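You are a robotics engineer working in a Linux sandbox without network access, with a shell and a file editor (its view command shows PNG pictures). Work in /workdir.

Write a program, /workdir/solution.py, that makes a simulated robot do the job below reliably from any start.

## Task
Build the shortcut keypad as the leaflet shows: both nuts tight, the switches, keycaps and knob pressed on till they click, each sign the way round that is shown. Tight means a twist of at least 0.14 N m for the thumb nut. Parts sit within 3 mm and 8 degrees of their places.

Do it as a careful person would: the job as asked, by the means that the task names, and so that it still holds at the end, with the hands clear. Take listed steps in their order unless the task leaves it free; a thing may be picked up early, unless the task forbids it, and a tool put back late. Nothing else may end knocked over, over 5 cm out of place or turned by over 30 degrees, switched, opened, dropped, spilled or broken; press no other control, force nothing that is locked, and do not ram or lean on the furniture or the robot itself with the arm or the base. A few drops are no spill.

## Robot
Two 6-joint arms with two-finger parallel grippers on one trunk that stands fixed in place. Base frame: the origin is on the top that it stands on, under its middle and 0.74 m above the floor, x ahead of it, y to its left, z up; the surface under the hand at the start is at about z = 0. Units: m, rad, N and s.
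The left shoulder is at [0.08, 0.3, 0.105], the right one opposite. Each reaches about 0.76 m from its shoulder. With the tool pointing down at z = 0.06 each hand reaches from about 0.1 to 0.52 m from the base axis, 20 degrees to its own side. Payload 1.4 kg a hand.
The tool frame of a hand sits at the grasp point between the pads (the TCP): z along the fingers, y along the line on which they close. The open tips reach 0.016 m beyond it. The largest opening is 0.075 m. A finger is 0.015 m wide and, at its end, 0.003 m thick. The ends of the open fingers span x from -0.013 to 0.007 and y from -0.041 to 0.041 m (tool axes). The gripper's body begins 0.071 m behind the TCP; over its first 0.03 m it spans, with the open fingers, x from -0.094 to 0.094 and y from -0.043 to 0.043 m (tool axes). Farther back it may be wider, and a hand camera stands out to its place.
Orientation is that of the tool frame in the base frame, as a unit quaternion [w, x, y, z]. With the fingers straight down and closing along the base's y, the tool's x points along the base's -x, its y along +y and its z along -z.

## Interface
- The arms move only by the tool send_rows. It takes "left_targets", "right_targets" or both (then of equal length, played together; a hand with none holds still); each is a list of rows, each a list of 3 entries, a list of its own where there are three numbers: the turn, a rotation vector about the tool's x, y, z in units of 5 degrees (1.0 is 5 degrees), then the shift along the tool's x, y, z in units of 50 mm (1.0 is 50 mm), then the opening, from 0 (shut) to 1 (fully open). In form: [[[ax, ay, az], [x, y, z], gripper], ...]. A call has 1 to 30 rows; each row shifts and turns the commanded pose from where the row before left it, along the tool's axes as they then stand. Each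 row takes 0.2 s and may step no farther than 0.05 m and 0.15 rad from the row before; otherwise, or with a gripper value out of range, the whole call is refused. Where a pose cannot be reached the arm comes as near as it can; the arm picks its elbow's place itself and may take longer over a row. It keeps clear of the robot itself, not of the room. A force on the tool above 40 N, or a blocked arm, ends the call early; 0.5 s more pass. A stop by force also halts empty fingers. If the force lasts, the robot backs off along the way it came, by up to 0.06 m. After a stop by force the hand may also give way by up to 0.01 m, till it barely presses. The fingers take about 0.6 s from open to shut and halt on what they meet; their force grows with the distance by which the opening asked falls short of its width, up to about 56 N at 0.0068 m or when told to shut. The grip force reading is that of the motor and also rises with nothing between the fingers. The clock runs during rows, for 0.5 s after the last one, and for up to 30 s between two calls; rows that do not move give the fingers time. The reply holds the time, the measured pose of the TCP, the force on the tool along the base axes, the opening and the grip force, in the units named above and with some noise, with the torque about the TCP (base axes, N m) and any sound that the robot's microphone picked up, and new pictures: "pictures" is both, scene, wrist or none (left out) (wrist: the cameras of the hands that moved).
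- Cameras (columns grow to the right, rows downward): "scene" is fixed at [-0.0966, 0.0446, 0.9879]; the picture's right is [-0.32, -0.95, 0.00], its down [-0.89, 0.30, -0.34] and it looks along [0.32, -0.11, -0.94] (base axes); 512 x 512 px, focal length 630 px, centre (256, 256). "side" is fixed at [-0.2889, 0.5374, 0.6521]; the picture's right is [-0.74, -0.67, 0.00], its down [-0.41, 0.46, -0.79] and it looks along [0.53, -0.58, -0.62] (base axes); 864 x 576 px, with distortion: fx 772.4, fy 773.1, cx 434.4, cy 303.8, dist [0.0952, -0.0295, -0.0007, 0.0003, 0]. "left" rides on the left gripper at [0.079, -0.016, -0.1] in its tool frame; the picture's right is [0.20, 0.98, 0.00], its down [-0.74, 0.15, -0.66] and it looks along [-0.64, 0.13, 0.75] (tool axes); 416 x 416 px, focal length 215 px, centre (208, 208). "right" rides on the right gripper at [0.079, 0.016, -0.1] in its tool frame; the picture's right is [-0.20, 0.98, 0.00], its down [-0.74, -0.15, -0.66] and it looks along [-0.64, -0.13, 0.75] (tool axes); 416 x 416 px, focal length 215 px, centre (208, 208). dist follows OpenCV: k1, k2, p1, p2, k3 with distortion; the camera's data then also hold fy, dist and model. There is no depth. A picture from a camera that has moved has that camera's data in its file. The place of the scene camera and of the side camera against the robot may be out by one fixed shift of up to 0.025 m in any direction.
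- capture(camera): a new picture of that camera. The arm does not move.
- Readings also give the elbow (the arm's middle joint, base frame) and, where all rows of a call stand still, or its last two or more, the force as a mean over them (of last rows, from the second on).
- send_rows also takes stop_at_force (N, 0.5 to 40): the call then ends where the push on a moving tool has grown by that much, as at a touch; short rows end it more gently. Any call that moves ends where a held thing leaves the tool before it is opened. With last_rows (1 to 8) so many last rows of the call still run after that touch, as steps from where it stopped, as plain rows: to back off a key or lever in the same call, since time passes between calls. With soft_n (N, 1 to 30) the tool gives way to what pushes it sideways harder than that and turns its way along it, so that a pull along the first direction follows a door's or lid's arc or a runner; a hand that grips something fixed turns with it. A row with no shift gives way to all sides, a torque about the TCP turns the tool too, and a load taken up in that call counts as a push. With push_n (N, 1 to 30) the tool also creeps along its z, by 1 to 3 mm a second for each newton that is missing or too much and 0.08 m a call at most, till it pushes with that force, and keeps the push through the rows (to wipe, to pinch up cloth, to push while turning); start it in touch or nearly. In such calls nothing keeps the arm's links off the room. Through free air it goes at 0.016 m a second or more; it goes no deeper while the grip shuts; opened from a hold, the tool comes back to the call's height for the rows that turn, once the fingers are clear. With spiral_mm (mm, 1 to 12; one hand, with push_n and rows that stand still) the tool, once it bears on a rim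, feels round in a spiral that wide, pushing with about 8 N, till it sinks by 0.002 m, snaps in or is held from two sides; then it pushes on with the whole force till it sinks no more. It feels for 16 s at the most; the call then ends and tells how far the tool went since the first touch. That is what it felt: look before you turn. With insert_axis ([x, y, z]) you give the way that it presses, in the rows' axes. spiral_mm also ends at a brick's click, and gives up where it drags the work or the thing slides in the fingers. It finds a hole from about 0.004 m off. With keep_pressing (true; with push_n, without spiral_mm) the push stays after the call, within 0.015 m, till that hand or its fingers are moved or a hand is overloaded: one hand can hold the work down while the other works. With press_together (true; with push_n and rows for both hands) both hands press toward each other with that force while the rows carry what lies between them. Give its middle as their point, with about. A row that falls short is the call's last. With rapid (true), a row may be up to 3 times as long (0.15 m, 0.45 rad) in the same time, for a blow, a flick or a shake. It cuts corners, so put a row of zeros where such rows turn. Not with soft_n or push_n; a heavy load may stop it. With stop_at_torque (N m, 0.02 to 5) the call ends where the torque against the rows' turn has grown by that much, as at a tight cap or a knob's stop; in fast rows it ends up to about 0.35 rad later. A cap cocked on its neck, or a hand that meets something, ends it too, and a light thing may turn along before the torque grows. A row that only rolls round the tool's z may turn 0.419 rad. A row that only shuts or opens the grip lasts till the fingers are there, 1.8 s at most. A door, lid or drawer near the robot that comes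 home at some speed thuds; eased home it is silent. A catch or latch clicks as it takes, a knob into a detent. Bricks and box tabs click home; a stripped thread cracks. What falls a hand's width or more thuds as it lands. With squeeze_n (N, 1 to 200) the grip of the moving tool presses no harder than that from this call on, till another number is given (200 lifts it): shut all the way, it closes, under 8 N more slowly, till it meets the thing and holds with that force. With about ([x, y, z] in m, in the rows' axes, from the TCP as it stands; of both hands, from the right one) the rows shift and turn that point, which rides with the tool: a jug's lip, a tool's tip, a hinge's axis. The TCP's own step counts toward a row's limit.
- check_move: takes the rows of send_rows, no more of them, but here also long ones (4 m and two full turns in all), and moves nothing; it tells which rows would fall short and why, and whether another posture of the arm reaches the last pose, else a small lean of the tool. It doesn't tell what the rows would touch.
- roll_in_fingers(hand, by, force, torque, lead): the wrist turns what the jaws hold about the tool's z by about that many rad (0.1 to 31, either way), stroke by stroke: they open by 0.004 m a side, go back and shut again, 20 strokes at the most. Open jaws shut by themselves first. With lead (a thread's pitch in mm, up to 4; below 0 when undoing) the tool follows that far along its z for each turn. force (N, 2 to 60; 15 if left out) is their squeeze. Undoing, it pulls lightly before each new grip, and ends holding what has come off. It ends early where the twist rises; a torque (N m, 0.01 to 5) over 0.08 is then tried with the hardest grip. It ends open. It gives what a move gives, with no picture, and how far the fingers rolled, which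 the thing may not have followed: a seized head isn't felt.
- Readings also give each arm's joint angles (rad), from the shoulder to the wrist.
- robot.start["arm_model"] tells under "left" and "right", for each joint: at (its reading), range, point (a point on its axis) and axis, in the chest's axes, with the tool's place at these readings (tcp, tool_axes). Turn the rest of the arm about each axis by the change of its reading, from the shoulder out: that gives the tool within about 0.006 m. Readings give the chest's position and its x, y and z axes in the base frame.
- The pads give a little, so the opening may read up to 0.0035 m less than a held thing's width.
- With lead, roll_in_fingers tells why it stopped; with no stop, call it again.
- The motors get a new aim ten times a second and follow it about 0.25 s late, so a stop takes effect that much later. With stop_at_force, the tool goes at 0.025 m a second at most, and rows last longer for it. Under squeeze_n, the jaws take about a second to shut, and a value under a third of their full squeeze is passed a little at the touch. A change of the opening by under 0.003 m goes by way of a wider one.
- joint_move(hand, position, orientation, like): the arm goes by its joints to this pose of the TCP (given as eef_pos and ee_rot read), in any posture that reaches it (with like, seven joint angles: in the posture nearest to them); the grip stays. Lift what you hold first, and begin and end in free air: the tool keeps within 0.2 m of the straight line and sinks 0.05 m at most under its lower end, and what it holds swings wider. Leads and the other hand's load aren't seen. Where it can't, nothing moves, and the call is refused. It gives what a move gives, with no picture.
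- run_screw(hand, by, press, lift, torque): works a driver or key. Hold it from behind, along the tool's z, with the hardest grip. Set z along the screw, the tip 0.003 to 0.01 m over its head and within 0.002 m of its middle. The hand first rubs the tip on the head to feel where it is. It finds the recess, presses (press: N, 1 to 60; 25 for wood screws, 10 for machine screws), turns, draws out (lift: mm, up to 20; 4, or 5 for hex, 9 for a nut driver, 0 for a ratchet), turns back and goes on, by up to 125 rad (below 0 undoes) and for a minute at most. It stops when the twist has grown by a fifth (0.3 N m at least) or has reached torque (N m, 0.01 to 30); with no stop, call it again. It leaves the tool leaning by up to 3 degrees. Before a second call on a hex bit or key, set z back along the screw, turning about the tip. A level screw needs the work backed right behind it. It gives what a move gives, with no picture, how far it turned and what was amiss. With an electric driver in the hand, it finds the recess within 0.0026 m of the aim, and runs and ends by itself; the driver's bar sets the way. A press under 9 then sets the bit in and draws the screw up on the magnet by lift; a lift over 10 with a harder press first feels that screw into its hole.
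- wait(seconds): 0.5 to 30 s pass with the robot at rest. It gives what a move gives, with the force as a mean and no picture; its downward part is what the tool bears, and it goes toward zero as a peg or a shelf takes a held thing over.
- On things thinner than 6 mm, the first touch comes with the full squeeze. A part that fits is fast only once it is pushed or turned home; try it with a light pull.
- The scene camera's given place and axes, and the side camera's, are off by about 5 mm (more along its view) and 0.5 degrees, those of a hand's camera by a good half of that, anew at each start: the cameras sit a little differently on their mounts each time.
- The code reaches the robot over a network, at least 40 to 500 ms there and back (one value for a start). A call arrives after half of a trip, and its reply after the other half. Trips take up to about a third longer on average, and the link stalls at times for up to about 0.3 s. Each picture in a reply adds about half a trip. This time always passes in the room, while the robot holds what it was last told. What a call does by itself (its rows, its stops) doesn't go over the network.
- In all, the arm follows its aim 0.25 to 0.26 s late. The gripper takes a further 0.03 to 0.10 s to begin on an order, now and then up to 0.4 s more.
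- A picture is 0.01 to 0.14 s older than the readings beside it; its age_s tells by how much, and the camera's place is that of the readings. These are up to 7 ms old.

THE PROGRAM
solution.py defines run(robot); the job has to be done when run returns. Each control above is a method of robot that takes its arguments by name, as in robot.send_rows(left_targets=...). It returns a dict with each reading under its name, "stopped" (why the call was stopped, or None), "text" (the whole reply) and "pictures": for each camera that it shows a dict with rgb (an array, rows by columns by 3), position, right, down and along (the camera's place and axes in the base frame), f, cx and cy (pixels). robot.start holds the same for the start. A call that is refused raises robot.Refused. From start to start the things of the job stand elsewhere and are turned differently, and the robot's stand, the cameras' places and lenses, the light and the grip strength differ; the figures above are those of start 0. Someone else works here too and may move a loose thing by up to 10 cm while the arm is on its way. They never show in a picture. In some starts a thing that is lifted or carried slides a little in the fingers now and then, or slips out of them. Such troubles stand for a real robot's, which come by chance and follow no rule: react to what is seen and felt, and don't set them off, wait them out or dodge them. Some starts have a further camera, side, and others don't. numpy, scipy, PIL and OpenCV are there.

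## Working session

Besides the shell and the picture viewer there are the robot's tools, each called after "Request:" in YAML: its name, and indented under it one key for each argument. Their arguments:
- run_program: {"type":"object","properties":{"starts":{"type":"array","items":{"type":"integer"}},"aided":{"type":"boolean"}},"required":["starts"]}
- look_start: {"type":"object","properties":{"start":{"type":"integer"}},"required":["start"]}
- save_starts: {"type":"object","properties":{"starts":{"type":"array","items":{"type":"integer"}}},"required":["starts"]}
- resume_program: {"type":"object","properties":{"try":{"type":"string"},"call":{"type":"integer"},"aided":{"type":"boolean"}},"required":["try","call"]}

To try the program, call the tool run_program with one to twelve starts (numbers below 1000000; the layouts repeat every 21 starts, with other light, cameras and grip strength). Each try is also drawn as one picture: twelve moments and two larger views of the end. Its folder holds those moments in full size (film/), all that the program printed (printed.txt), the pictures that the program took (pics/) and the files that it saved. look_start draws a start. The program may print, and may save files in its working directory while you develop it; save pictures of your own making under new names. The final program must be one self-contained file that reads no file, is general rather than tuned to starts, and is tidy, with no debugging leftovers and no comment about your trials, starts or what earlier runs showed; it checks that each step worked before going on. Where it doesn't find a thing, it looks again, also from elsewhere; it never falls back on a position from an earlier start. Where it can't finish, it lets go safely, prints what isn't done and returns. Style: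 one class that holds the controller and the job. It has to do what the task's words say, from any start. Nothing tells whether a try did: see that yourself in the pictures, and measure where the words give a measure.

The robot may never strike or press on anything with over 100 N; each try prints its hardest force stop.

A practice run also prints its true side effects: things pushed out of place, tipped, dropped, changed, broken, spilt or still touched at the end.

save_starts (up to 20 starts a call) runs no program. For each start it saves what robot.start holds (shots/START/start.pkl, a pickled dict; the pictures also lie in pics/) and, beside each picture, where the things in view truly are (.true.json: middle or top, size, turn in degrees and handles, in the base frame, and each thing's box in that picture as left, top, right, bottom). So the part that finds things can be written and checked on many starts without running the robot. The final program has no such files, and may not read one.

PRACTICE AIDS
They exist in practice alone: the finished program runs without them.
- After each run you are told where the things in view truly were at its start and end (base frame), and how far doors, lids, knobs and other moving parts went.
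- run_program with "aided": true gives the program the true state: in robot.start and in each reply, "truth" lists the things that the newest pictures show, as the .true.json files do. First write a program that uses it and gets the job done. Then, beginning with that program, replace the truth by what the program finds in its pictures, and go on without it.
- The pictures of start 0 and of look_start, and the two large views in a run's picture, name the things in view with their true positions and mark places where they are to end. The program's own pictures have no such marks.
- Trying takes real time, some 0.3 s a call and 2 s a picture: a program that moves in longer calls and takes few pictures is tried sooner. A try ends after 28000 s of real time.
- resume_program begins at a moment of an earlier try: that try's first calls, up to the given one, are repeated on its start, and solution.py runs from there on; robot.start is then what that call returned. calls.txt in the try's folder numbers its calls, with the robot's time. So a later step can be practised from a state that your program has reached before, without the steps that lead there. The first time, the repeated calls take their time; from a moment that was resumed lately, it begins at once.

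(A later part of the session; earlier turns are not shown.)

```bash
cd /workdir; wc -l src/*.py; cat src/00_head.py src/10_math.py src/15_shapes.py src/20_arm.py
```

```text
   63 src/00_head.py
   89 src/10_math.py
  129 src/15_shapes.py
  217 src/20_arm.py
  218 src/30_camera.py
  168 src/40_find.py
  166 src/50_plan.py
  302 src/60_handle.py
   54 src/70_job.py
 1406 total
"""Builds the shortcut keypad with two soft arms and their hand cameras.

Lengths are in m and angles in rad, except in the tables of shapes, which are in mm.
A pose is a 4 x 4 matrix.  The keypad's frame lies on the table midway between its studs,
with x toward the knob and y away from the wooden strip.
"""
import itertools
import re

import cv2
import numpy as np
from numpy.linalg import inv, norm
from scipy.ndimage import maximum_filter
from scipy.signal import fftconvolve
from scipy.spatial import ConvexHull, cKDTree
from scipy.spatial.transform import Rotation

MM = 1e-3
DEG = np.pi / 180
JOINTS = [0, 1, 3, 4, 5, 6]
FULL_GAP = 0.075
FLAT = [0, 0, 1, 0, 0, -1]
DOWN = np.diag([-1.0, 1.0, -1.0, 1.0])

# Friction: how far a joint trails its aim while it moves, and how far it may at rest.
SLIDE = np.array([3.5, 7, 4.5, 5, 5, 5]) * 1e-3
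STICK = np.array([8, 18, 10, 13, 13, 13]) * 1e-3
BACKLASH = np.array([2.2, 0, 0, 0, 0, 0]) * 1e-3
STIFFNESS = np.array([80, 80, 80, 10, 10, 10])
LINK_MASSES = np.array([0, 1.3, 1.2, 0.4, 0.4, 0.7])

# Errors of an arm, usual value and spread.  The rows: joint offsets, sag per N m of gravity,
# twist of the arm's foot, twist of the camera's mount.
USUAL_ERRORS = np.array([[0, 0, 24, 0, 0, 0], [0, 1.2, 0, 24, 35, 0],
                         [0, 0, 0, 0, -14, 0], [0, 0, 0, 0, 0, 0]]) * 1e-3
ERROR_SPREAD = np.array([[25, 20, 20, 55, 40, 35], [0, 1, 1.5, 6, 10, 0],
                         [8, 8, 6, 8, 8, 0], [0.4, 0.4, 0.4, 3, 3, 3]]) * 1e-3

# Joint angles of the views over the table; the same angles give the mirrored pose on the right.
SURVEY = [[-0.9, -0.4, 1.9, 1.4, 1.8, -1.7], [-0.1, -0.3, 1.9, 1.4, 1.9, -1.5],
          [0.9, 0.0, 1.8, 1.3, 2.0, -1.8], [1.1, -0.3, 1.9, 1.4, 1.7, -1.3],
          [0.9, 0.4, 1.2, 1.35, 1.6, 0.0], [0.6, -0.2, 1.9, 1.3, 1.3, 1.4],
          [0.5, -0.3, 2.0, 1.3, 1.1, 1.9], [0.3, -0.3, 2.0, 1.3, 1.3, 1.8],
          [-0.7, -0.3, 1.9, 1.0, 1.3, 1.8], [-0.9, 0.0, 1.8, 1.3, 1.1, 1.7],
          [-1.6, -0.3, 2.0, 1.3, 1.2, 1.5], [-1.3, -0.3, 1.8, 1.4, 1.3, 1.1]]
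PARK = np.array([-0.9, -0.1, 1.7, 1.4, 1.57, 0.0])

# Outlines of the left hand's fingers as its camera sees them: x, outward from the pad, z.
FINGERS = np.array([[[13.1, 15.9, -47.7], [9.7, 6.2, -17.2], [5.2, 3.1, 15.2],
                     [5.2, 0.3, 15.2], [-8.3, -0.1, 11.6], [-41.0, 0.8, -36.6]],
                    [[12.8, 13.4, -48.1], [9.5, 4.6, -16.4], [5.8, 2.9, 14.8],
                     [5.8, 0.1, 14.8], [-7.2, 0.4, 15.3], [-41.9, -0.5, -36.1]]]) * MM
# Cross sections of a finger from its tip up: z, least x, greatest x, thickness.
FINGER_SECTIONS = np.array([[15.2, -8, 5.5, 3], [-17, -29, 9.6, 5.5],
                            [-48, -46, 13, 15], [-68, -50, 16, 29]]) * MM
TIP = 15.2 * MM
PAD = -1.3 * MM
CRUISE = 0.085
OPENING = 15 * MM
HOVER = 35 * MM
GIVE = 0.1 * MM
TIGHT = 0.3
HOPS = [(0, 0), (0, 0), (1.2, 0), (-1.2, 0), (0, 1.2), (0, -1.2), (2, 1), (-2, -1), (2, -1), (-2, 1)]


class Record:
    """A plain bundle of named values."""

    def __init__(self, **values):
        vars(self).update(values)


def turn(vector):
    """Rotation matrices of rotation vectors."""
    vector = np.asarray(vector, float)
    angle = norm(vector, axis=-1)[..., None, None] + 1e-30
    skew = np.cross(np.eye(3), vector[..., None, :]) / angle
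    return np.eye(3) + np.sin(angle) * skew + (1 - np.cos(angle)) * skew @ skew


def frame(rotation, position):
    """Poses of rotations and positions."""
    rotation, position = np.asarray(rotation, float), np.asarray(position, float)
    pose = np.zeros(np.broadcast_shapes(rotation.shape[:-2], position.shape[:-1]) + (4, 4))
    pose[..., :3, :3], pose[..., :3, 3], pose[..., 3, 3] = rotation, position, 1
    return pose


def twist(vector):
    """Poses of six numbers: a shift and a rotation vector."""
    vector = np.asarray(vector, float)
    return frame(turn(vector[..., 3:]), vector[..., :3])


def untwist(pose):
    return np.r_[pose[:3, 3], Rotation.from_matrix(pose[:3, :3]).as_rotvec()]


def level(x=0.0, y=0.0, z=0.0, yaw=0.0):
    """Poses that are only shifted and turned about z."""
    return twist(np.stack(np.broadcast_arrays(x, y, z, 0, 0, yaw), -1))


def heading(pose):
    return np.arctan2(pose[..., 1, 0], pose[..., 0, 0])


def wrap(angle):
    return (angle + np.pi) % (2 * np.pi) - np.pi


def levelled(pose):
    return level(*pose[:3, 3], heading(pose))


def at_height(pose, z):
    return level(0, 0, z - pose[2, 3]) @ pose


def backed(tool, distance):
    """A pose of the tool, drawn back along its fingers."""
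    return tool @ level(z=-distance)


def carry(pose, points):
    """The points of a frame, seen from outside it."""
    return points @ np.swapaxes(pose[..., :3, :3], -1, -2) + pose[..., None, :3, 3]


def unit(vectors):
    return vectors / (norm(vectors, axis=-1, keepdims=True) + 1e-12)


def span(half, step):
    """Even steps from -half to half."""
    return np.linspace(-half, half, 2 * round(half / step) + 1)


def grid(*ranges):
    """All combinations of the ranges' values, one row for each range."""
    return np.reshape(np.meshgrid(*ranges, indexing='ij'), (len(ranges), -1))


def edge_points(corners, counts):
    """Points spread along a line through the corners, each with the line's direction."""
    points = [a + np.outer((np.arange(n) + 1) / (n + 1), b - a)
              for a, b, n in zip(corners, corners[1:], counts)]
    return np.vstack(points), np.repeat(unit(np.diff(corners, axis=0)), counts, axis=0)


def correlate(image, kernel):
    return fftconvolve(image, kernel[::-1, ::-1].conj(), 'same').real


def oblong(length, width, z=0.0, x=0.0, y=0.0, corner=0.0):
    """The corners of a rectangle, which may be cut off."""
    a, b = length / 2, width / 2
    half = [[a, corner - b], [a, b - corner], [a - corner, b], [corner - a, b]] if corner else [[a, -b], [a, b]]
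    return np.array([[x + sign * u, y + sign * v, z] for sign in (1, -1) for u, v in half])


def circle(diameter, z=0.0, x=0.0, count=24):
    angles = np.arange(count) * 2 * np.pi / count
    return np.c_[x + diameter / 2 * np.cos(angles), diameter / 2 * np.sin(angles), np.full(count, z)]


def drawn(corners, step=1.5):
    """The edges of a flat figure: rows of point, direction, and the normals of the faces that meet there."""
    corners = np.vstack([corners, corners[0]])
    points, tangents = edge_points(corners, np.ceil(norm(np.diff(corners, axis=0), axis=1) / step).astype(int))
    return np.c_[points * MM, tangents, np.tile(FLAT, (len(points), 1))]


def solid(*rings, step=1.5):
    """The edges of the convex body round these corners; each one shows only where it is on the outline."""
    hull, rows = ConvexHull(np.vstack(rings)), []
    normals = hull.equations[:, :3]
    for face, corner in np.ndindex(hull.neighbors.shape):
        other, ends = hull.neighbors[face, corner], hull.points[np.delete(hull.simplices[face], corner)]
        if other > face and normals[face] @ normals[other] < 0.999:
            points, tangents = edge_points(ends, [int(np.ceil(norm(ends[1] - ends[0]) / step))])
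            rows.append(np.c_[points * MM, tangents, np.tile(np.r_[normals[face], normals[other]], (len(points), 1))])
    return np.vstack(rows)


def sign(*halves, upright=False):
    """The edges of a keycap's sign, from one half of each of its figures."""
    figures = [np.array(half + [(x, -y) for x, y in half[::-1] if y]) for half in halves]
    return [drawn(np.c_[figure[:, ::-1] if upright else figure, [10.2] * len(figure)], 1.2) for figure in figures]


def part(name, kind, colour, x=0.0, edges=()):
    """A part, with x as its place along the keypad.  Its frame lies in the middle of its underside."""
    return Record(name=name, kind=kind, colour=np.array(colour), x=x * MM, pose=None, slot=None,
                  shape=np.vstack([*kind.edges, *edges]))


def likeness(colours, wanted):
    """How like a wanted colour these are, from 0 to 1.  Light and glare change much but the hue."""
    chroma, own = ((rgb @ np.exp(2j * np.pi / 3 * np.arange(3))) for rgb in (colours, wanted))
    change = (chroma - own) * np.exp(-1j * np.angle(own))
    shade = np.log((colours.mean(-1) + 20) / (wanted.mean() + 20))
    misfit = np.stack([change.real / (20 + 0.6 * abs(own)), change.imag / (18 + 0.12 * abs(own)), shade / 0.85])
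    return 1 / (1 + norm(misfit, axis=0) ** 4)


def kind(size, turns, edges, patch=None, handle=0, floor=0, force=3, **lengths):
    """What parts of a kind share.  So many turns leave it the same, and its patch has the part's colour.

    handle, width, tips: where along it the fingers hold it, how far apart, and how far above its underside.
    entry, seat: the height of its underside where it first meets the keypad, and where it ends.
    """
    low, high = np.array(size).T * MM
    patch = np.array(patch or size).T * MM
    return Record(middle=(low + high) / 2, half=(high - low) / 2, top=high[2], turns=turns, edges=edges,
                  patch=Record(middle=patch.mean(0), half=(patch[1] - patch[0]) / 2), long=high[0] > 0.1,
                  handle=handle * MM, floor=floor * MM, force=force,
                  **{name: length * MM for name, length in lengths.items()})


def block(length, width, height):
    return [(-length / 2, length / 2), (-width / 2, width / 2), (0, height)]


SLOTS = [-60, -36, -12, 12, 36, 60]
STUDS = [-95, 95]
BASE = kind([(-113, 113), (-45, 29), (0, 12)], 1,
            [solid(oblong(222, 72, 3, y=-8), oblong(224.7, 74, 12.7, y=-8), step=6),
             drawn(np.array([[-112, -31, 13.2], [112, -31, 13.2]]), 12),
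             *(solid(circle(13, 14.5, x, 16), circle(13, 18, x, 16), step=2) for x in STUDS),
             *(solid(circle(5.2, 19, x, 12), circle(5.2, 36.2, x, 12)) for x in STUDS)],
            patch=[(-113, 113), (-44, -31), (0, 12)], seat=0)
BOARD = kind(block(210, 44, 2), 1,
             [solid(oblong(209.8, 43.8, 0), oblong(209.8, 43.8, 2), step=5),
              *(drawn(oblong(4.5, 2.8, 2, x, 13), 2.5) for x in SLOTS),
              *(drawn(oblong(2.8, 2.8, 2, x)) for x in SLOTS[:5]),
              solid(oblong(11.3, 11.3, 2, SLOTS[5]), oblong(11.3, 11.3, 8.8, SLOTS[5]), step=2),
              solid(circle(6, 9, SLOTS[5], 12), circle(6, 18, SLOTS[5], 12), step=2),
              *(drawn(circle(13, 3.5, x, 16), 4) for x in STUDS)],
             handle=SLOTS[5], width=11.3, tips=3, floor=2, entry=37, seat=18, force=5)
PLATE = kind(block(214, 48, 4), 2,
             [drawn(oblong(214, 48, 4, corner=2), 5),
              *(drawn(oblong(14.2, 14.2, 4, x), 4) for x in SLOTS),
              *(drawn(circle(5.8, 4, x, 8), 4) for x in STUDS)], width=48, tips=-4, entry=37, seat=21, force=6)
NUT = kind(block(21, 21, 13), 0,
           [solid(circle(21.5, 3.3), circle(21.5, 12.8), step=3), drawn(circle(5.4, 12.8, 0, 8), 4)],
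           width=21.5, tips=4, entry=37, seat=29.7)
SWITCH = kind(block(15, 15, 16), 4,
              [solid(oblong(13.4, 13.4), oblong(15.8, 15.8, 8.5), oblong(12.3, 12.3, 12), step=2)],
              width=15.5, tips=5, entry=25, seat=19.7, force=15)
CAP = kind(block(17.5, 17.5, 11), 1,
           [solid(oblong(18.5, 18.5, corner=1), oblong(15.5, 15.5, 10, corner=1), step=2)],
           width=18, tips=3, entry=35.7, seat=31.5, force=15)
KNOB = kind(block(21, 21, 17), 0, [solid(circle(21.2), circle(21, 15.8), step=3)],
            width=21, tips=5, entry=36.5, seat=28, force=15)


MAST = solid(circle(100, 0, count=32), circle(100, 42, count=32), step=5)


def leaflet():
    """The parts in the order in which the leaflet has them put together."""
    return [part('base', BASE, (160, 118, 88)),
            part('board', BOARD, (66, 136, 86)),
            part('plate', PLATE, (190, 198, 205)),
            part('first nut', NUT, (122, 102, 33), STUDS[0]),
            part('second nut', NUT, (122, 102, 33), STUDS[1]),
            part('red switch', SWITCH, (173, 57, 52), SLOTS[0]),
            part('blue switch', SWITCH, (52, 101, 180), SLOTS[1]),
            part('yellow switch', SWITCH, (218, 196, 58), SLOTS[2]),
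            part('green switch', SWITCH, (55, 126, 70), SLOTS[3]),
            part('brown switch', SWITCH, (115, 83, 61), SLOTS[4]),
            part('teal keycap', CAP, (70, 156, 155), SLOTS[0],
                 sign([(-4.2, 3.7), (-2.2, 3.7)], [(-2.6, 0), (3.9, 3.9)])),
            part('orange keycap', CAP, (233, 141, 60), SLOTS[1], sign([(-2.5, 3.4), (3.9, 0)])),
            part('purple keycap', CAP, (135, 105, 186), SLOTS[2],
                 sign([(-5.1, 3.8), (0.2, 0)], [(-0.4, 3.8), (5.2, 0)])),
            part('pink keycap', CAP, (236, 164, 194), SLOTS[3], sign([(-3.8, 1.5), (-1.2, 1.5), (2.8, 4.2)])),
            part('cream keycap', CAP, (210, 210, 196), SLOTS[4],
                 sign([(-3.7, 4.2), (-2.3, 4.2)], [(-0.6, 4.1), (4.2, 0)], upright=True)),
            part('knob', KNOB, (34, 36, 40), SLOTS[5])]


class Stuck(Exception):
    """The job cannot go on."""


class Mishap(Exception):
    """A step went wrong and may be tried again."""


class KeypadBuilder:
    """The controller of both arms, and the job."""

    def __init__(self, robot):
        self.robot = robot
        self.reply = robot.start
        self.arms = [self.make_arm('left', 1), self.make_arm('right', -1)]
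        self.sounds = []
        self.views = []
        self.things = leaflet()
        self.base, self.board, self.plate = self.things[:3]
        self.base.slot = np.eye(4)
        self.fixtures = []
        self.clutter = None
        self.busy = None

    def note(self, *what):
        pass

    # ------------------------------------------------------------------ kinematics

    def make_arm(self, name, side):
        start = self.robot.start
        model, picture = start['arm_model'][name], start['pictures'][name]
        chest = np.array([0, 0, start['chest position'][2]])
        home = np.array(model['at'])[JOINTS]
        tool_axes = Rotation.from_matrix(np.array(model['tool_axes']).T).as_matrix()
        camera_axes = np.c_[picture['right'], picture['down'], picture['along']]
        camera = frame(Rotation.from_matrix(camera_axes).as_matrix(), picture['position'])
        tcp = frame(tool_axes, model['tcp'] + chest)
        lens = np.array([[picture['f'], 0, picture['cx'] - 0.5],
                         [0, picture['f'], picture['cy'] - 0.5], [0, 0, 1]])
        return Record(name=name, side=side, home=home, limits=np.array(model['range'])[JOINTS],
                      points=np.array(model['point'])[JOINTS] + chest,
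                      axes=unit(np.array(model['axis'])[JOINTS]), tcp=tcp, lens=lens,
                      mount=inv(tcp) @ camera, errors=USUAL_ERRORS.copy(), motor=home.copy(),
                      link=home.copy(), aim=home.copy(), opening=1.0, gap=FULL_GAP, load=None, hold=None)

    @staticmethod
    def chain(arm, joints):
        """The tool's pose as the motors tell it, with each joint's axis and a point on it."""
        spins = turn(arm.axes * (joints - arm.home)[..., None])
        steps = frame(spins, arm.points - (spins @ arm.points[..., None])[..., 0])
        poses = np.stack(list(itertools.accumulate(np.moveaxis(steps, -3, 0), np.matmul)), -3)
        axes = (poses[..., :3, :3] @ arm.axes[..., None])[..., 0]
        points = (poses[..., :3, :3] @ arm.points[..., None])[..., 0] + poses[..., :3, 3]
        return poses[..., 5, :, :] @ arm.tcp, axes, points

    def jacobian(self, arm, joints, offset=np.eye(4)):
        tcp, axes, points = self.chain(arm, joints)
        shifts = np.cross(axes, (tcp @ offset)[..., None, :3, 3] - points)
        return np.swapaxes(np.concatenate([shifts, axes], -1), -1, -2)

    def tool(self, arm, joints=None, errors=None):
        """The tool's true pose: the joints are off, and they sag under the links' weight."""
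        joints = arm.link if joints is None else joints
        offset, sag, foot, _ = np.moveaxis(arm.errors if errors is None else errors, -2, 0)
        tcp, axes, points = self.chain(arm, joints)
        middles = points.copy()
        middles[..., 1:3, :] = (points[..., 1:3, :] + points[..., 2:4, :]) / 2
        middles[..., 5, :] = (tcp @ [-0.04, 0, -0.12, 1])[..., :3]
        beyond = np.triu(np.tile(LINK_MASSES, (6, 1)))
        levers = beyond @ middles - beyond.sum(1)[:, None] * points
        torques = (axes * np.cross(levers, [0, 0, -9.81])).sum(-1)
        return twist(foot) @ self.chain(arm, joints + offset + sag * torques)[0]

    def solve(self, arm, goal, margin=0.03):
        """The joints that truly put the tool at the goals, and which goals they reach."""
        wrist = goal @ [-0.044, 0, -0.166, 1]
        bearing = np.arctan2(wrist[..., 1] - arm.points[0, 1], wrist[..., 0] - arm.points[0, 0])
        roll = wrap(np.arctan2(-goal[..., 0, 1], goal[..., 1, 1]) - bearing)
        joints = np.stack(np.broadcast_arrays(-bearing * arm.side, 0.3, 1.6, 1.2, 1.57, roll * arm.side), -1)
        for _ in range(12):
            pose = self.tool(arm, joints)
            skew = np.cross(pose[..., :3, :3], goal[..., :3, :3], axis=-2).sum(-1) / 2
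            error = np.concatenate([(goal - pose)[..., :3, 3], skew], -1)
            if abs(error).max() < 1e-5:
                break
            jacobian = self.jacobian(arm, joints)
            flipped = np.swapaxes(jacobian, -1, -2)
            step = np.linalg.solve(flipped @ jacobian + 1e-6 * np.eye(6), flipped @ error[..., None])[..., 0]
            joints = joints + step / np.maximum(1, abs(step).max(-1, keepdims=True) / 0.5)
        inside = (joints > arm.limits[:, 0] + margin) & (joints < arm.limits[:, 1] - margin)
        return joints, inside.all(-1) & (abs(error).max(-1) < 2e-4)

    # ------------------------------------------------------------------ motion

    def read_joints(self, arm):
        """The joint readings, made finer by the reading of the tool's pose."""
        joints = np.array(self.reply[arm.name + '_joint angles'])[JOINTS]
        w, x, y, z = self.reply[arm.name + '_ee_rot']
        pose = self.chain(arm, joints)[0]
        error = np.r_[self.reply[arm.name + '_eef_pos'] - pose[:3, 3],
                      (Rotation.from_quat([x, y, z, w]) * Rotation.from_matrix(pose[:3, :3].T)).as_rotvec()]
        weights = 1 / np.repeat([5e-5, 6e-4], 3)
        system = self.jacobian(arm, joints) * weights[:, None]
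        return joints + np.linalg.solve(system.T @ system + np.eye(6) / 5e-4 ** 2, system.T @ (error * weights))

    def rows(self, arm, path):
        poses = self.chain(arm, np.vstack([arm.aim, path]))[0]
        steps = [untwist(step) for step in inv(poses[:-1]) @ poses[1:]]
        return [[(step[3:] / (5 * DEG)).tolist(), (step[:3] / 0.05).tolist(), arm.opening] for step in steps]

    def send(self, arm, path, free=True, look=False, **options):
        """Plays joint aims, one a row.  In free air, a joint cannot trail by more than friction holds."""
        path = list(path) + [path[-1]] * look
        if len(path) > 30:
            self.send(arm, path[:24], free, **options)
            return self.send(arm, path[24:], free, look, **options)
        self.reply = self.robot.send_rows(**{arm.name + '_targets': self.rows(arm, path)},
                                          pictures='wrist' if look else 'none', **options)
        self.sounds += re.findall('snap|click|pop|thud|crack', str(self.reply.get('heard', '')))
        motor = self.read_joints(arm)
        moved, lag = motor - arm.motor, path[-1] - motor
        short = any('out of reach' in key for key in self.reply)
        if self.reply['stopped']:
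            lag = 0 * lag
        elif free or short:
            slid = abs(moved) > 0.003 + 2 * BACKLASH
            lag = np.clip(lag, np.where(slid & (moved > 0), 0.3 * SLIDE, -STICK),
                          np.where(slid & (moved < 0), -0.3 * SLIDE, STICK))
        arm.motor, arm.aim = motor, motor + lag
        arm.link = np.clip(arm.link, motor - BACKLASH, motor + BACKLASH)
        arm.gap = self.reply[arm.name + '_finger_gap']
        if arm.load and arm.gap < arm.load.kind.width - 5 * MM:
            raise Mishap('the %s slipped out of the fingers' % arm.load.name)
        if self.reply['stopped'] and 'stop_at_torque' not in options:
            raise Mishap('the %s arm was stopped: %s' % (arm.name, self.reply['stopped']))
        if short:
            self.note('short', [value for key, value in self.reply.items() if 'out of reach' in key])
        return self.make_view(arm) if look else None

    def route(self, arm, stops, pace=1.0):
        """Aims on straight lines in joint space, the last beyond the goal by what friction will take."""
        last = stops[-1] - ([arm.link] + list(stops))[-2]
        stops, path = [arm.aim, *stops[:-1], stops[-1] + np.tanh(last / 0.01) * (SLIDE + BACKLASH)], []
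        for start, goal in zip(stops, stops[1:]):
            poses = self.chain(arm, np.linspace(start, goal, 21))[0]
            steps = np.array([untwist(step) for step in inv(poses[:-1]) @ poses[1:]]) * 20
            count = max(norm(steps[:, :3], axis=1).max() / 0.04, norm(steps[:, 3:], axis=1).max() / 0.135)
            path += [*np.linspace(start, goal, int(count / pace) + 2)[1:], goal]
        return path[:-1]

    def glide(self, arm, joints, pace=1.0, **options):
        return self.send(arm, self.route(arm, [joints], pace), rapid=pace > 1, **options)

    def move(self, arm, pose, **options):
        return self.glide(arm, self.above(arm, pose)[0], **options)

    def above(self, arm, pose, rise=0.0):
        """The joints for poses raised by so much; where the wrist would end its range, the tool tips outward."""
        pose = level(0, 0, rise) @ pose
        across = unit(np.cross(pose[..., :3, 3] - arm.points[0], [0, 0, 1]))
        joints, reached = self.solve(arm, pose)
        for _ in range(6):
            excess = np.clip(joints[..., 3:4] - arm.limits[3, 1] + 0.05, 0, 0.3)
            if excess.max() < 0.015:
                break
            pose = frame(turn(across * excess) @ pose[..., :3, :3], pose[..., :3, 3])
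            joints, reached = self.solve(arm, pose)
        return joints, reached

    def grip(self, arm, gap, **options):
        arm.opening = float(np.clip(gap / FULL_GAP, 0, 1))
        return self.send(arm, [arm.aim], free=False, **options)

    def landing(self, arm, offset, height, joints=None):
        """The joints that bring a frame on the tool to a height by the shoulder alone."""
        joints = (arm.link if joints is None else joints).copy()
        for _ in range(3):
            joints[1] += (height - (self.tool(arm, joints) @ offset)[2, 3]) / self.jacobian(arm, joints, offset)[2, 1]
        return joints

    def trim(self, arm, offset, goal, tolerance, lever=0.01, sinking=False):
        """Nudges single joints past their friction till a frame on the tool is at the goal, or would be after
        sinking.  A turn about z counts by how far it moves the end of the lever."""
        for _ in range(10):
            joints = self.landing(arm, offset, goal[2, 3]) if sinking else arm.link
            pose, jacobian = self.tool(arm, joints) @ offset, self.jacobian(arm, joints, offset)
            error = np.r_[(goal - pose)[:3, 3], 0, 0, wrap(heading(goal) - heading(pose))]
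            used = [0, 1, 2, 5] if abs(error[5]) * lever > 2 * tolerance else [0, 1, 2]
            step = np.zeros(6)
            step[used] = np.linalg.solve(jacobian[np.ix_(used, used)], error[used])
            step[1] *= not sinking
            needed = abs(step) * np.r_[norm(jacobian[:3 - sinking, :5], axis=0), 1] > tolerance
            self.note('  trim', error[[0, 1, 2, 5]] / MM, step / MM, (arm.aim - arm.motor) / MM)
            way, lag = np.sign(step), arm.aim - arm.motor
            near = norm(error[:3]) < tolerance and not needed[5]
            if near or not needed.any() or (abs(lag) > 1.6 * STICK).any():
                break
            slack = way * (arm.link - arm.motor) + BACKLASH
            nudge = np.maximum(way * lag + np.maximum(0.6 * abs(step), 0.0012), SLIDE + slack + abs(step))
            self.send(arm, [arm.motor + np.where(needed, way * nudge, lag * [1, 0.3, 0.3, 0.3, 0.3, 0.3])], free=False)

    def sink(self, arm, offset, height, **options):
        """Lowers a frame on the tool by the shoulder alone, so that the other joints stay as they are."""
        start = arm.motor + (arm.aim - arm.motor) * [0.6, 1, 0, 0.3, 0.3, 0.3]
        end, shoulder = start.copy(), self.landing(arm, offset, height)[1]
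        end[1] = shoulder + SLIDE[1] * np.sign(shoulder - arm.link[1])
        count = int(abs(height - (self.tool(arm) @ offset)[2, 3]) / (3.5 * MM)) + 2
        return self.send(arm, np.linspace(start, end, count), free=False, **options)

    def press(self, arm, pose, force, pace=0.12, aside=(0, 0), **options):
        """Aims at a pose and so far beyond it that the tool pushes down, and maybe aside, with a force."""
        joints = self.above(arm, pose)[0]
        torques = [*aside, -force] @ self.jacobian(arm, joints)[:3]
        return self.glide(arm, joints + torques * (1 / STIFFNESS + arm.errors[1]), pace, free=False, **options)
```

```bash
cd /workdir; cat src/60_handle.py src/70_job.py
```

```text
    # ------------------------------------------------------------------ watching the keypad and the hand

    def keypad_shape(self, eye, floor):
        """The edges of the keypad, as far as it is built, that lie above a height and can be seen from a point."""
        shapes = []
        for thing in self.things:
            if thing.slot is not None:
                shape = thing.shape.reshape(-1, 4, 3) @ thing.slot[:3, :3].T
                shape[:, 0] += thing.slot[:3, 3]
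                points, shown = carry(self.base.pose, shape[:, 0]), shape[:, 0, 2] > floor
                for other in self.things:
                    if other is not thing and other.pose is not None:
                        box = inv(other.pose @ level(*other.kind.middle))
                        start, way = carry(box, points), (eye - points) @ box[:3, :3].T
                        near, far = np.sort([(side * other.kind.half - start) / way for side in (-1, 1)], 0)
                        shown &= near.max(1).clip(0) > far.min(1)
                shapes.append(shape[shown].reshape(-1, 12))
        return np.vstack(shapes)

    def place_keypad(self, pose):
        for thing in self.things:
            if thing.slot is not None:
                thing.pose = pose @ thing.slot

    def watch_keypad(self, view, reach=0, spread=(2, 2, 2, 0.6, 0.6, 1)):
        """Fits the keypad's topmost layer to a picture, from up to so many mm off; gives whether it is there."""
        floor = max(thing.kind.seat for thing in self.things[:3] if thing.slot is not None)
        shape = self.keypad_shape(view.camera[:3, 3], floor + MM)
        x, y, z, yaw = grid(span(reach, 1.5), span(reach, 1.5), span(reach / 2, 3), span(reach / 4, 1.5))
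        poses = (levelled(self.base.pose) if reach else self.base.pose) @ level(x * MM, y * MM, z * MM, yaw * DEG)
        pose, score = self.search([view], shape, poses, spread, 1.2)
        self.note('keypad', score, untwist(inv(self.base.pose) @ pose) / np.repeat([MM, DEG], 3), view, shape, pose)
        if score > 0.22:
            self.place_keypad(pose)
        return score > 0.22

    def visit_keypad(self, arm, tool):
        """Goes to a pose over the keypad, given in the keypad's frame, and measures the keypad from there."""
        for _ in range(3):
            view = self.travel(arm, self.above(arm, self.base.pose @ tool)[0], look=True)
            if arm.load:
                self.watch_load(view, 3)
            if self.watch_keypad(view, 7.5):
                return view
            whole = Record(**{**vars(self.base), 'shape': self.keypad_shape(self.base.pose[:3, 3] + [0, 0, 0.3], 0)})
            if not self.locate(whole):
                break
            self.place_keypad(whole.pose)
        raise Stuck('the keypad is nowhere to be seen')

    def measure_studs(self, arm, tool):
        """Measures the keypad with an empty hand: from its middle, where both studs show, and from a pose where
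        a long part will hide them."""
        arm.opening = 1.0
        middle = frame(tool[:3, :3], [*tool[:2, 0] * 0.02, tool[2, 3] + 0.01])
        views = [self.visit_keypad(arm, middle), self.move(arm, self.base.pose @ tool, look=True)]
        floor = 14 * MM if self.board.slot is None else BOARD.seat + MM
        shape = self.keypad_shape(views[0].camera[:3, 3], floor)
        pose = self.track(views, shape, levelled(self.base.pose), [3, 3, 3, 0.6, 0.6, 1], (2, 2, 1.5, 1.5))
        self.note('studs', untwist(inv(self.base.pose) @ pose) / np.repeat([MM, DEG], 3), views[0], shape, pose)
        self.place_keypad(self.track(views[1:], shape, pose, [1, 1, 0.2, 0.1, 0.1, 0.1], (1.5, 1.5)))
        self.note('studs', untwist(inv(pose) @ self.base.pose) / np.repeat([MM, DEG], 3), views[1], shape, self.base.pose)

    def watch_load(self, view, reach=0, spread=None):
        """Fits the held part to a picture.  The spread is along and about the part's own axes, turned so that
        the pads lie along y."""
        arm = view.arm
        thing, pose = arm.load, view.tool @ arm.hold
        spread = spread or ([2, 1, 3, 3, 3, 2] if thing.kind.long else [0.4, 0.3, 2, 1, 3, 1])
        across = level(yaw=heading(inv(arm.hold)))
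        shape = (thing.shape.reshape(-1, 4, 3) @ across[:3, :3]).reshape(-1, 12)
        z, pitch = grid(span(reach, 1), span(2 * reach, 2))
        poses = pose @ across @ twist(np.outer(z, [0, 0, MM, 0, 0, 0]) + np.outer(pitch * thing.kind.long, [0, 0, 0, 0, DEG, 0]))
        fitted, score = self.search([view], shape, poses, spread)
        self.note('load', score, untwist(inv(pose @ across) @ fitted) / np.repeat([MM, DEG], 3), view, shape, fitted)
        thing.pose = fitted @ inv(across)
        arm.hold = inv(view.tool) @ thing.pose
        return score

    # ------------------------------------------------------------------ handling

    def push(self, arm):
        """The force with which the tool pushes down."""
        return self.reply[arm.name + '_wrist_force'][2]

    def tips(self, arm):
        """A frame on the tool at the lowest corner of its fingers."""
        corners = self.hand_points(arm.gap)[:8]
        return level(*corners[carry(self.tool(arm), corners)[:, 2].argmin()])

    def touch_down(self, arm, height):
        """Lowers the fingers onto what is expected at a height; gives its true height."""
        tips = self.tips(arm)
        for beyond in np.array([7, 12, 17, 22]) * MM:
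            self.sink(arm, tips, height - beyond)
            if self.push(arm) > 3.5:
                break
        felt = (self.tool(arm) @ tips)[2, 3] + GIVE * self.push(arm)
        self.note('table', height / MM, felt / MM, self.push(arm))
        return felt

    def pick(self, thing, plan):
        """Looks at a part from close by and grips it.  Gives False if it has to be planned anew."""
        arm, kind, planned = plan.arm, thing.kind, thing.pose
        arm.opening = (kind.width + OPENING) / FULL_GAP
        view = self.travel(arm, self.above(arm, backed(planned @ plan.grasp, HOVER))[0], look=True)
        if not self.confirm(thing, view):
            self.locate(thing)
            return False
        turned = untwist(inv(planned) @ thing.pose)[3:] / [5, 5, 20]
        if abs(turned).max() > DEG or not self.in_reach(arm, thing.pose @ plan.grasp, {}, MM):
            return False
        clear = backed(thing.pose @ plan.grasp, min(kind.top - kind.tips + 6 * MM, 15 * MM))
        self.move(arm, clear)
        self.trim(arm, np.eye(4), clear, 2 * MM, 0)
        self.move(arm, backed(thing.pose @ plan.grasp, 4 * MM), pace=0.3)
        self.trim(arm, np.eye(4), thing.pose @ plan.grasp, 1.2 * MM, kind.half[0], sinking=True)
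        if kind is not PLATE:
            handle, eye = (thing.pose @ level(kind.handle, 0, kind.floor))[:3, 3], view.camera[:3, 3]
            floor = self.touch_down(arm, handle[2])
            thing.pose[:3, 3] += (eye - handle) * (floor - handle[2]) / (eye[2] - handle[2])
        height = (thing.pose @ plan.grasp)[2, 3]
        for _ in range(4):
            view = self.sink(arm, np.eye(4), height, look=True)
            self.note('height', (view.tool - thing.pose @ plan.grasp)[:3, 3] / MM, self.push(arm))
            if abs(view.tool[2, 3] - height) < 1.8 * MM:
                break
        spread = [2, 2, 2 if kind is PLATE else 0.3, *([2, 1, 1] if kind.long else [0.1, 0.1, 3])]
        pose, score = self.search([view], thing.shape, thing.pose @ level(*grid(span(3, 1), span(3, 1)) * MM), spread)
        self.note('before', score, untwist(inv(thing.pose) @ pose) / np.repeat([MM, DEG], 3), view, thing.shape, pose)
        self.grip(arm, 0, squeeze_n=40 if kind.long else 25)
        self.note('gap', arm.gap / MM, (inv(view.tool) @ pose)[:3, 3] / MM)
        if abs(arm.gap - kind.width + MM) > 2.5 * MM:
            raise Mishap('the fingers missed the %s' % thing.name)
        arm.load, arm.hold = thing, self.settled(inv(view.tool) @ pose, plan.hold, kind)
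        self.move(arm, backed(view.tool, HOVER), pace=0.5)
        return True

    @staticmethod
    def settled(found, planned, kind):
        """Where a part comes to lie in the hand when the pads have centred it and set it straight."""
        handle = level(kind.handle, 0, kind.tips + 4 * MM) if kind is not PLATE else level(inv(planned)[0, 3])
        shift = (found @ handle - planned @ handle)[:3, 3] * [1, 0, 1]
        return frame(np.eye(3), shift) @ planned

    def release(self, arm, room=10 * MM):
        """Takes the push off and opens the fingers."""
        arm.load, arm.opening = None, min((arm.gap + room) / FULL_GAP, 1)
        self.send(arm, [arm.motor], free=False)

    def withdraw(self, arm):
        self.move(arm, backed(self.tool(arm), 25 * MM), pace=0.4)

    def set_down(self, thing, goal, arm):
        """Puts the held part on the table."""
        tool = goal @ inv(arm.hold)
        self.travel(arm, self.above(arm, tool, 15 * MM)[0])
        self.press(arm, tool, 6)
        self.move(arm, self.tool(arm), free=False)
        thing.pose = at_height(levelled(self.tool(arm) @ arm.hold), 0)
        self.release(arm)
        self.withdraw(arm)

    def align(self, arm, slot, height):
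        """Trims and looks by turns, till the held part would sink onto a pose on the keypad."""
        kind = arm.load.kind
        lever = kind.half[0] * bool(kind.turns)
        for _ in range(3):
            self.trim(arm, arm.hold, self.base.pose @ at_height(slot, height), 0.3 * MM, lever, sinking=True)
            if kind.long:
                break
            before = self.base.pose @ slot
            view = self.send(arm, [arm.aim], look=True)
            arm.load.pose = view.tool @ arm.hold
            self.watch_keypad(view)
            if norm((self.base.pose @ slot - before)[:2, 3]) < 0.3 * MM:
                break

    def lower(self, arm, slot):
        """Lowers the held part in steps, for as long as it follows; gives whether it has gone in."""
        kind = arm.load.kind
        for count, height in enumerate(np.linspace(kind.entry, kind.seat, round((kind.entry - kind.seat) / (6 * MM)) + 1)[1:]):
            if count:
                self.press(arm, self.base.pose @ at_height(now, height) @ inv(arm.hold), 1)
            else:
                self.sink(arm, arm.hold, (self.base.pose @ at_height(slot, height - MM))[2, 3])
            now = inv(self.base.pose) @ self.tool(arm) @ arm.hold
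            self.note('sunk', height / MM, untwist(inv(at_height(slot, height)) @ now) / np.repeat([MM, DEG], 3), self.push(arm), self.sounds)
            if now[2, 3] > height + 2.7 * MM:
                return count > 0 and now[2, 3] < kind.entry - 8 * MM
        return True

    def mount(self, thing, slot, arm):
        """Brings the held part over its place and lowers it, a little aside each time, till it goes in."""
        kind = thing.kind
        clear = kind.entry + (9 if kind.long else 5) * MM
        first = at_height(slot, 0.052) @ inv(arm.hold)
        if kind.long:
            self.watch_load(self.travel(arm, self.above(arm, self.base.pose @ first)[0], look=True), 3)
        else:
            self.visit_keypad(arm, first)
        for x, y in HOPS:
            aim = slot @ level(x * MM, y * MM)
            self.move(arm, self.base.pose @ at_height(aim, clear) @ inv(arm.hold))
            self.align(arm, aim, kind.entry)
            if self.lower(arm, aim):
                break
            now = inv(self.base.pose) @ self.tool(arm) @ arm.hold
            view = self.move(arm, self.base.pose @ at_height(now, clear) @ inv(arm.hold), look=True, pace=0.3)
            self.watch_load(view, 3)
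            if kind is not BOARD:
                self.watch_keypad(view, spread=[1, 1, 0.1, 0.05, 0.05, 0.3])
        else:
            raise Mishap('the %s does not go in' % thing.name)
        now = inv(self.base.pose) @ self.tool(arm) @ arm.hold
        self.press(arm, self.base.pose @ at_height(now, kind.seat) @ inv(arm.hold), kind.force)
        now = inv(self.base.pose) @ self.tool(arm) @ arm.hold
        self.note('pressed', untwist(inv(slot) @ now) / np.repeat([MM, DEG], 3), self.push(arm), self.sounds)
        self.move(arm, self.tool(arm), free=False)
        now = inv(self.base.pose) @ self.tool(arm) @ arm.hold
        self.note('eased', untwist(inv(slot) @ now) / np.repeat([MM, DEG], 3), self.push(arm), self.sounds)
        self.release(arm)
        thing.slot, thing.pose = slot, self.base.pose @ slot
        self.withdraw(arm)
        self.note('left', self.sounds)
        self.sounds = []

    # ------------------------------------------------------------------ the nuts

    def stroke_poses(self, nut, height, yaws):
        return self.base.pose @ level(nut.x, 0, height + TIP, yaws) @ DOWN @ level(-PAD)

    def stroke_range(self, nut):
        """The arm with the longest run of turns, clockwise from above, in which it can work on a nut."""
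        yaws, options = -np.arange(72) * 5 * DEG, []
        tools = self.stroke_poses(nut, 0.028, yaws)
        for arm in self.arms:
            joints, efforts = self.solve(arm, tools)[0], self.effort(arm, nut, tools, OPENING)
            for count, start in itertools.product((35, 28, 21, 14), range(0, 72, 2)):
                window = (start + np.arange(count)) % 72
                if abs(np.diff(joints[window, 5])).max() < 1:
                    cost = efforts[window].max() + 150 / count + (arm is not self.busy)
                    options.append((cost, arm, joints[window[::3]], yaws[start] + yaws[:count]))
        for cost, arm, path, window in sorted(options, key=lambda option: option[0]):
            self.make_way(arm)
            path = np.vstack([np.linspace(arm.aim, self.hub(arm, path[0]), 4)[1:], path])
            if cost < np.inf and self.allowed(arm, path) == len(path):
                self.note('window', arm.name, len(window), cost)
                return arm, window
        raise Stuck('no hand can turn the %s' % nut.name)

    def sweep(self, arm, nut, height, yaws, **options):
        """Turns the hand about a nut."""
        joints = self.solve(arm, self.stroke_poses(nut, height, yaws))[0]
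        ahead = np.tanh(np.gradient(joints, axis=0) / 0.01) * (SLIDE + BACKLASH)
        self.send(arm, (joints + ahead)[1:], **options)

    def turn_to(self, arm, nut, height, yaws, yaw, **options):
        """Turns the hand about a nut as fast as it goes; gives how far it has turned clockwise."""
        start = self.stroke_angle(arm, yaws)
        self.sweep(arm, nut, height, np.linspace(start, yaw, int(abs(yaw - start) / (22 * DEG)) + 2), rapid=True, **options)
        return start - self.stroke_angle(arm, yaws)

    def stroke_angle(self, arm, yaws):
        return yaws.mean() + wrap(heading(inv(self.base.pose) @ self.tool(arm) @ DOWN) - yaws.mean())

    def draw_tight(self, arm, nut, yaws):
        """Turns a nut on in small steps with a firm grip; gives whether the twist has reached its mark."""
        start, twists = min(yaws.mean() + 45 * DEG, yaws[0]), [0]
        self.turn_to(arm, nut, 0.030, yaws, start)
        self.grip(arm, 0, squeeze_n=40)
        for yaw in np.arange(start, max(start - 100 * DEG, yaws[-1]) + 6 * DEG, -6 * DEG):
            self.sweep(arm, nut, 0.028, yaw - np.array([0, 3, 6]) * DEG, free=False)
            twists.append(self.reply[arm.name + '_ft_torque'][2])
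            if np.mean(twists[-2:]) > TIGHT:
                break
        self.note('draw', np.array(twists) * 100, arm.gap / MM)
        self.release(arm, 12 * MM)
        return np.mean(twists[-2:]) > TIGHT

    def tighten(self, nut):
        """Runs a nut down its stud stroke by stroke, then draws it tight."""
        (arm, yaws), turned = self.stroke_range(nut), 0
        arm.opening = (NUT.width + 12 * MM) / FULL_GAP
        self.visit_keypad(arm, inv(self.base.pose) @ self.stroke_poses(nut, 0.055, yaws.mean()))
        self.move(arm, self.stroke_poses(nut, 0.047, yaws.mean()))
        self.trim(arm, np.eye(4), self.stroke_poses(nut, 0.047, yaws.mean()), 1.5 * MM, 0)
        self.move(arm, self.stroke_poses(nut, 0.032, yaws.mean()))
        while turned < 10 * 2 * np.pi:
            height = max(0.032 - turned / (2 * np.pi) * 0.5 * MM, 0.029)
            self.turn_to(arm, nut, height, yaws, yaws[0])
            self.grip(arm, 0, squeeze_n=10)
            gap = arm.gap
            turned += self.turn_to(arm, nut, height, yaws, yaws[-1], free=False, stop_at_torque=0.1)
            stopped = self.reply['stopped']
            self.note('stroke', turned / DEG, gap / MM, (inv(self.stroke_poses(nut, height, self.stroke_angle(arm, yaws))) @ self.tool(arm))[:3, 3] / MM, self.reply[arm.name + '_ft_torque'][2] * 100, bool(stopped))
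            self.release(arm, 12 * MM)
            if (stopped or turned > 6.5 * 2 * np.pi) and self.draw_tight(arm, nut, yaws):
                nut.slot = at_height(nut.slot, 25 * MM)
                return self.withdraw(arm)
        raise Stuck('the %s does not get tight' % nut.name)

    # ------------------------------------------------------------------ the job

    def bring(self, thing):
        """Takes one part from where it lies to its place, or one step nearer; gives whether it is there."""
        if thing.pose is None and not self.locate(thing):
            raise Stuck('the %s is nowhere to be seen' % thing.name)
        plan = self.plan(thing)
        slot = inv(self.base.pose) @ plan.goal
        if plan.final and thing.kind.long:
            self.measure_studs(plan.arm, at_height(slot, 0.052) @ inv(plan.hold))
        if not self.pick(thing, plan):
            return False
        if plan.final:
            self.mount(thing, slot, plan.arm)
        else:
            self.set_down(thing, plan.goal, plan.arm)
        return plan.final

    def recover(self, thing):
        """After a mishap: puts down what is still held, or lets go and looks where the part has got to."""
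        arm = self.busy
        if arm.load and arm.gap > thing.kind.width - 5 * MM:
            self.withdraw(arm)
            spots = self.free_spots(thing)
            return self.set_down(thing, spots[self.effort(arm, thing, spots @ inv(arm.hold), 6 * MM).argmin()], arm)
        if arm.load:
            thing.pose = at_height(levelled(self.tool(arm) @ arm.hold), 0)
        self.release(arm, max(thing.kind.width + 10 * MM - arm.gap, 0))
        self.withdraw(arm)
        self.locate(thing)

    def fit(self, thing):
        """Brings one part to its place, trying again after mishaps."""
        for _ in range(10):
            try:
                if self.bring(thing):
                    return self.tighten(thing) if thing.kind is NUT else None
            except Mishap as mishap:
                self.note('MISHAP', str(mishap)[:110], self.sounds)
                self.recover(thing)
        raise Stuck('the %s could not be fitted' % thing.name)

    def build(self):
        if not self.views:
            self.survey()
            self.calibrate()
            self.find_parts()
        for thing in self.things:
            if thing.slot is None:
                self.note('checkpoint', thing.name)
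                self.fit(thing)
        if self.busy:
            self.travel(self.busy, PARK)
```

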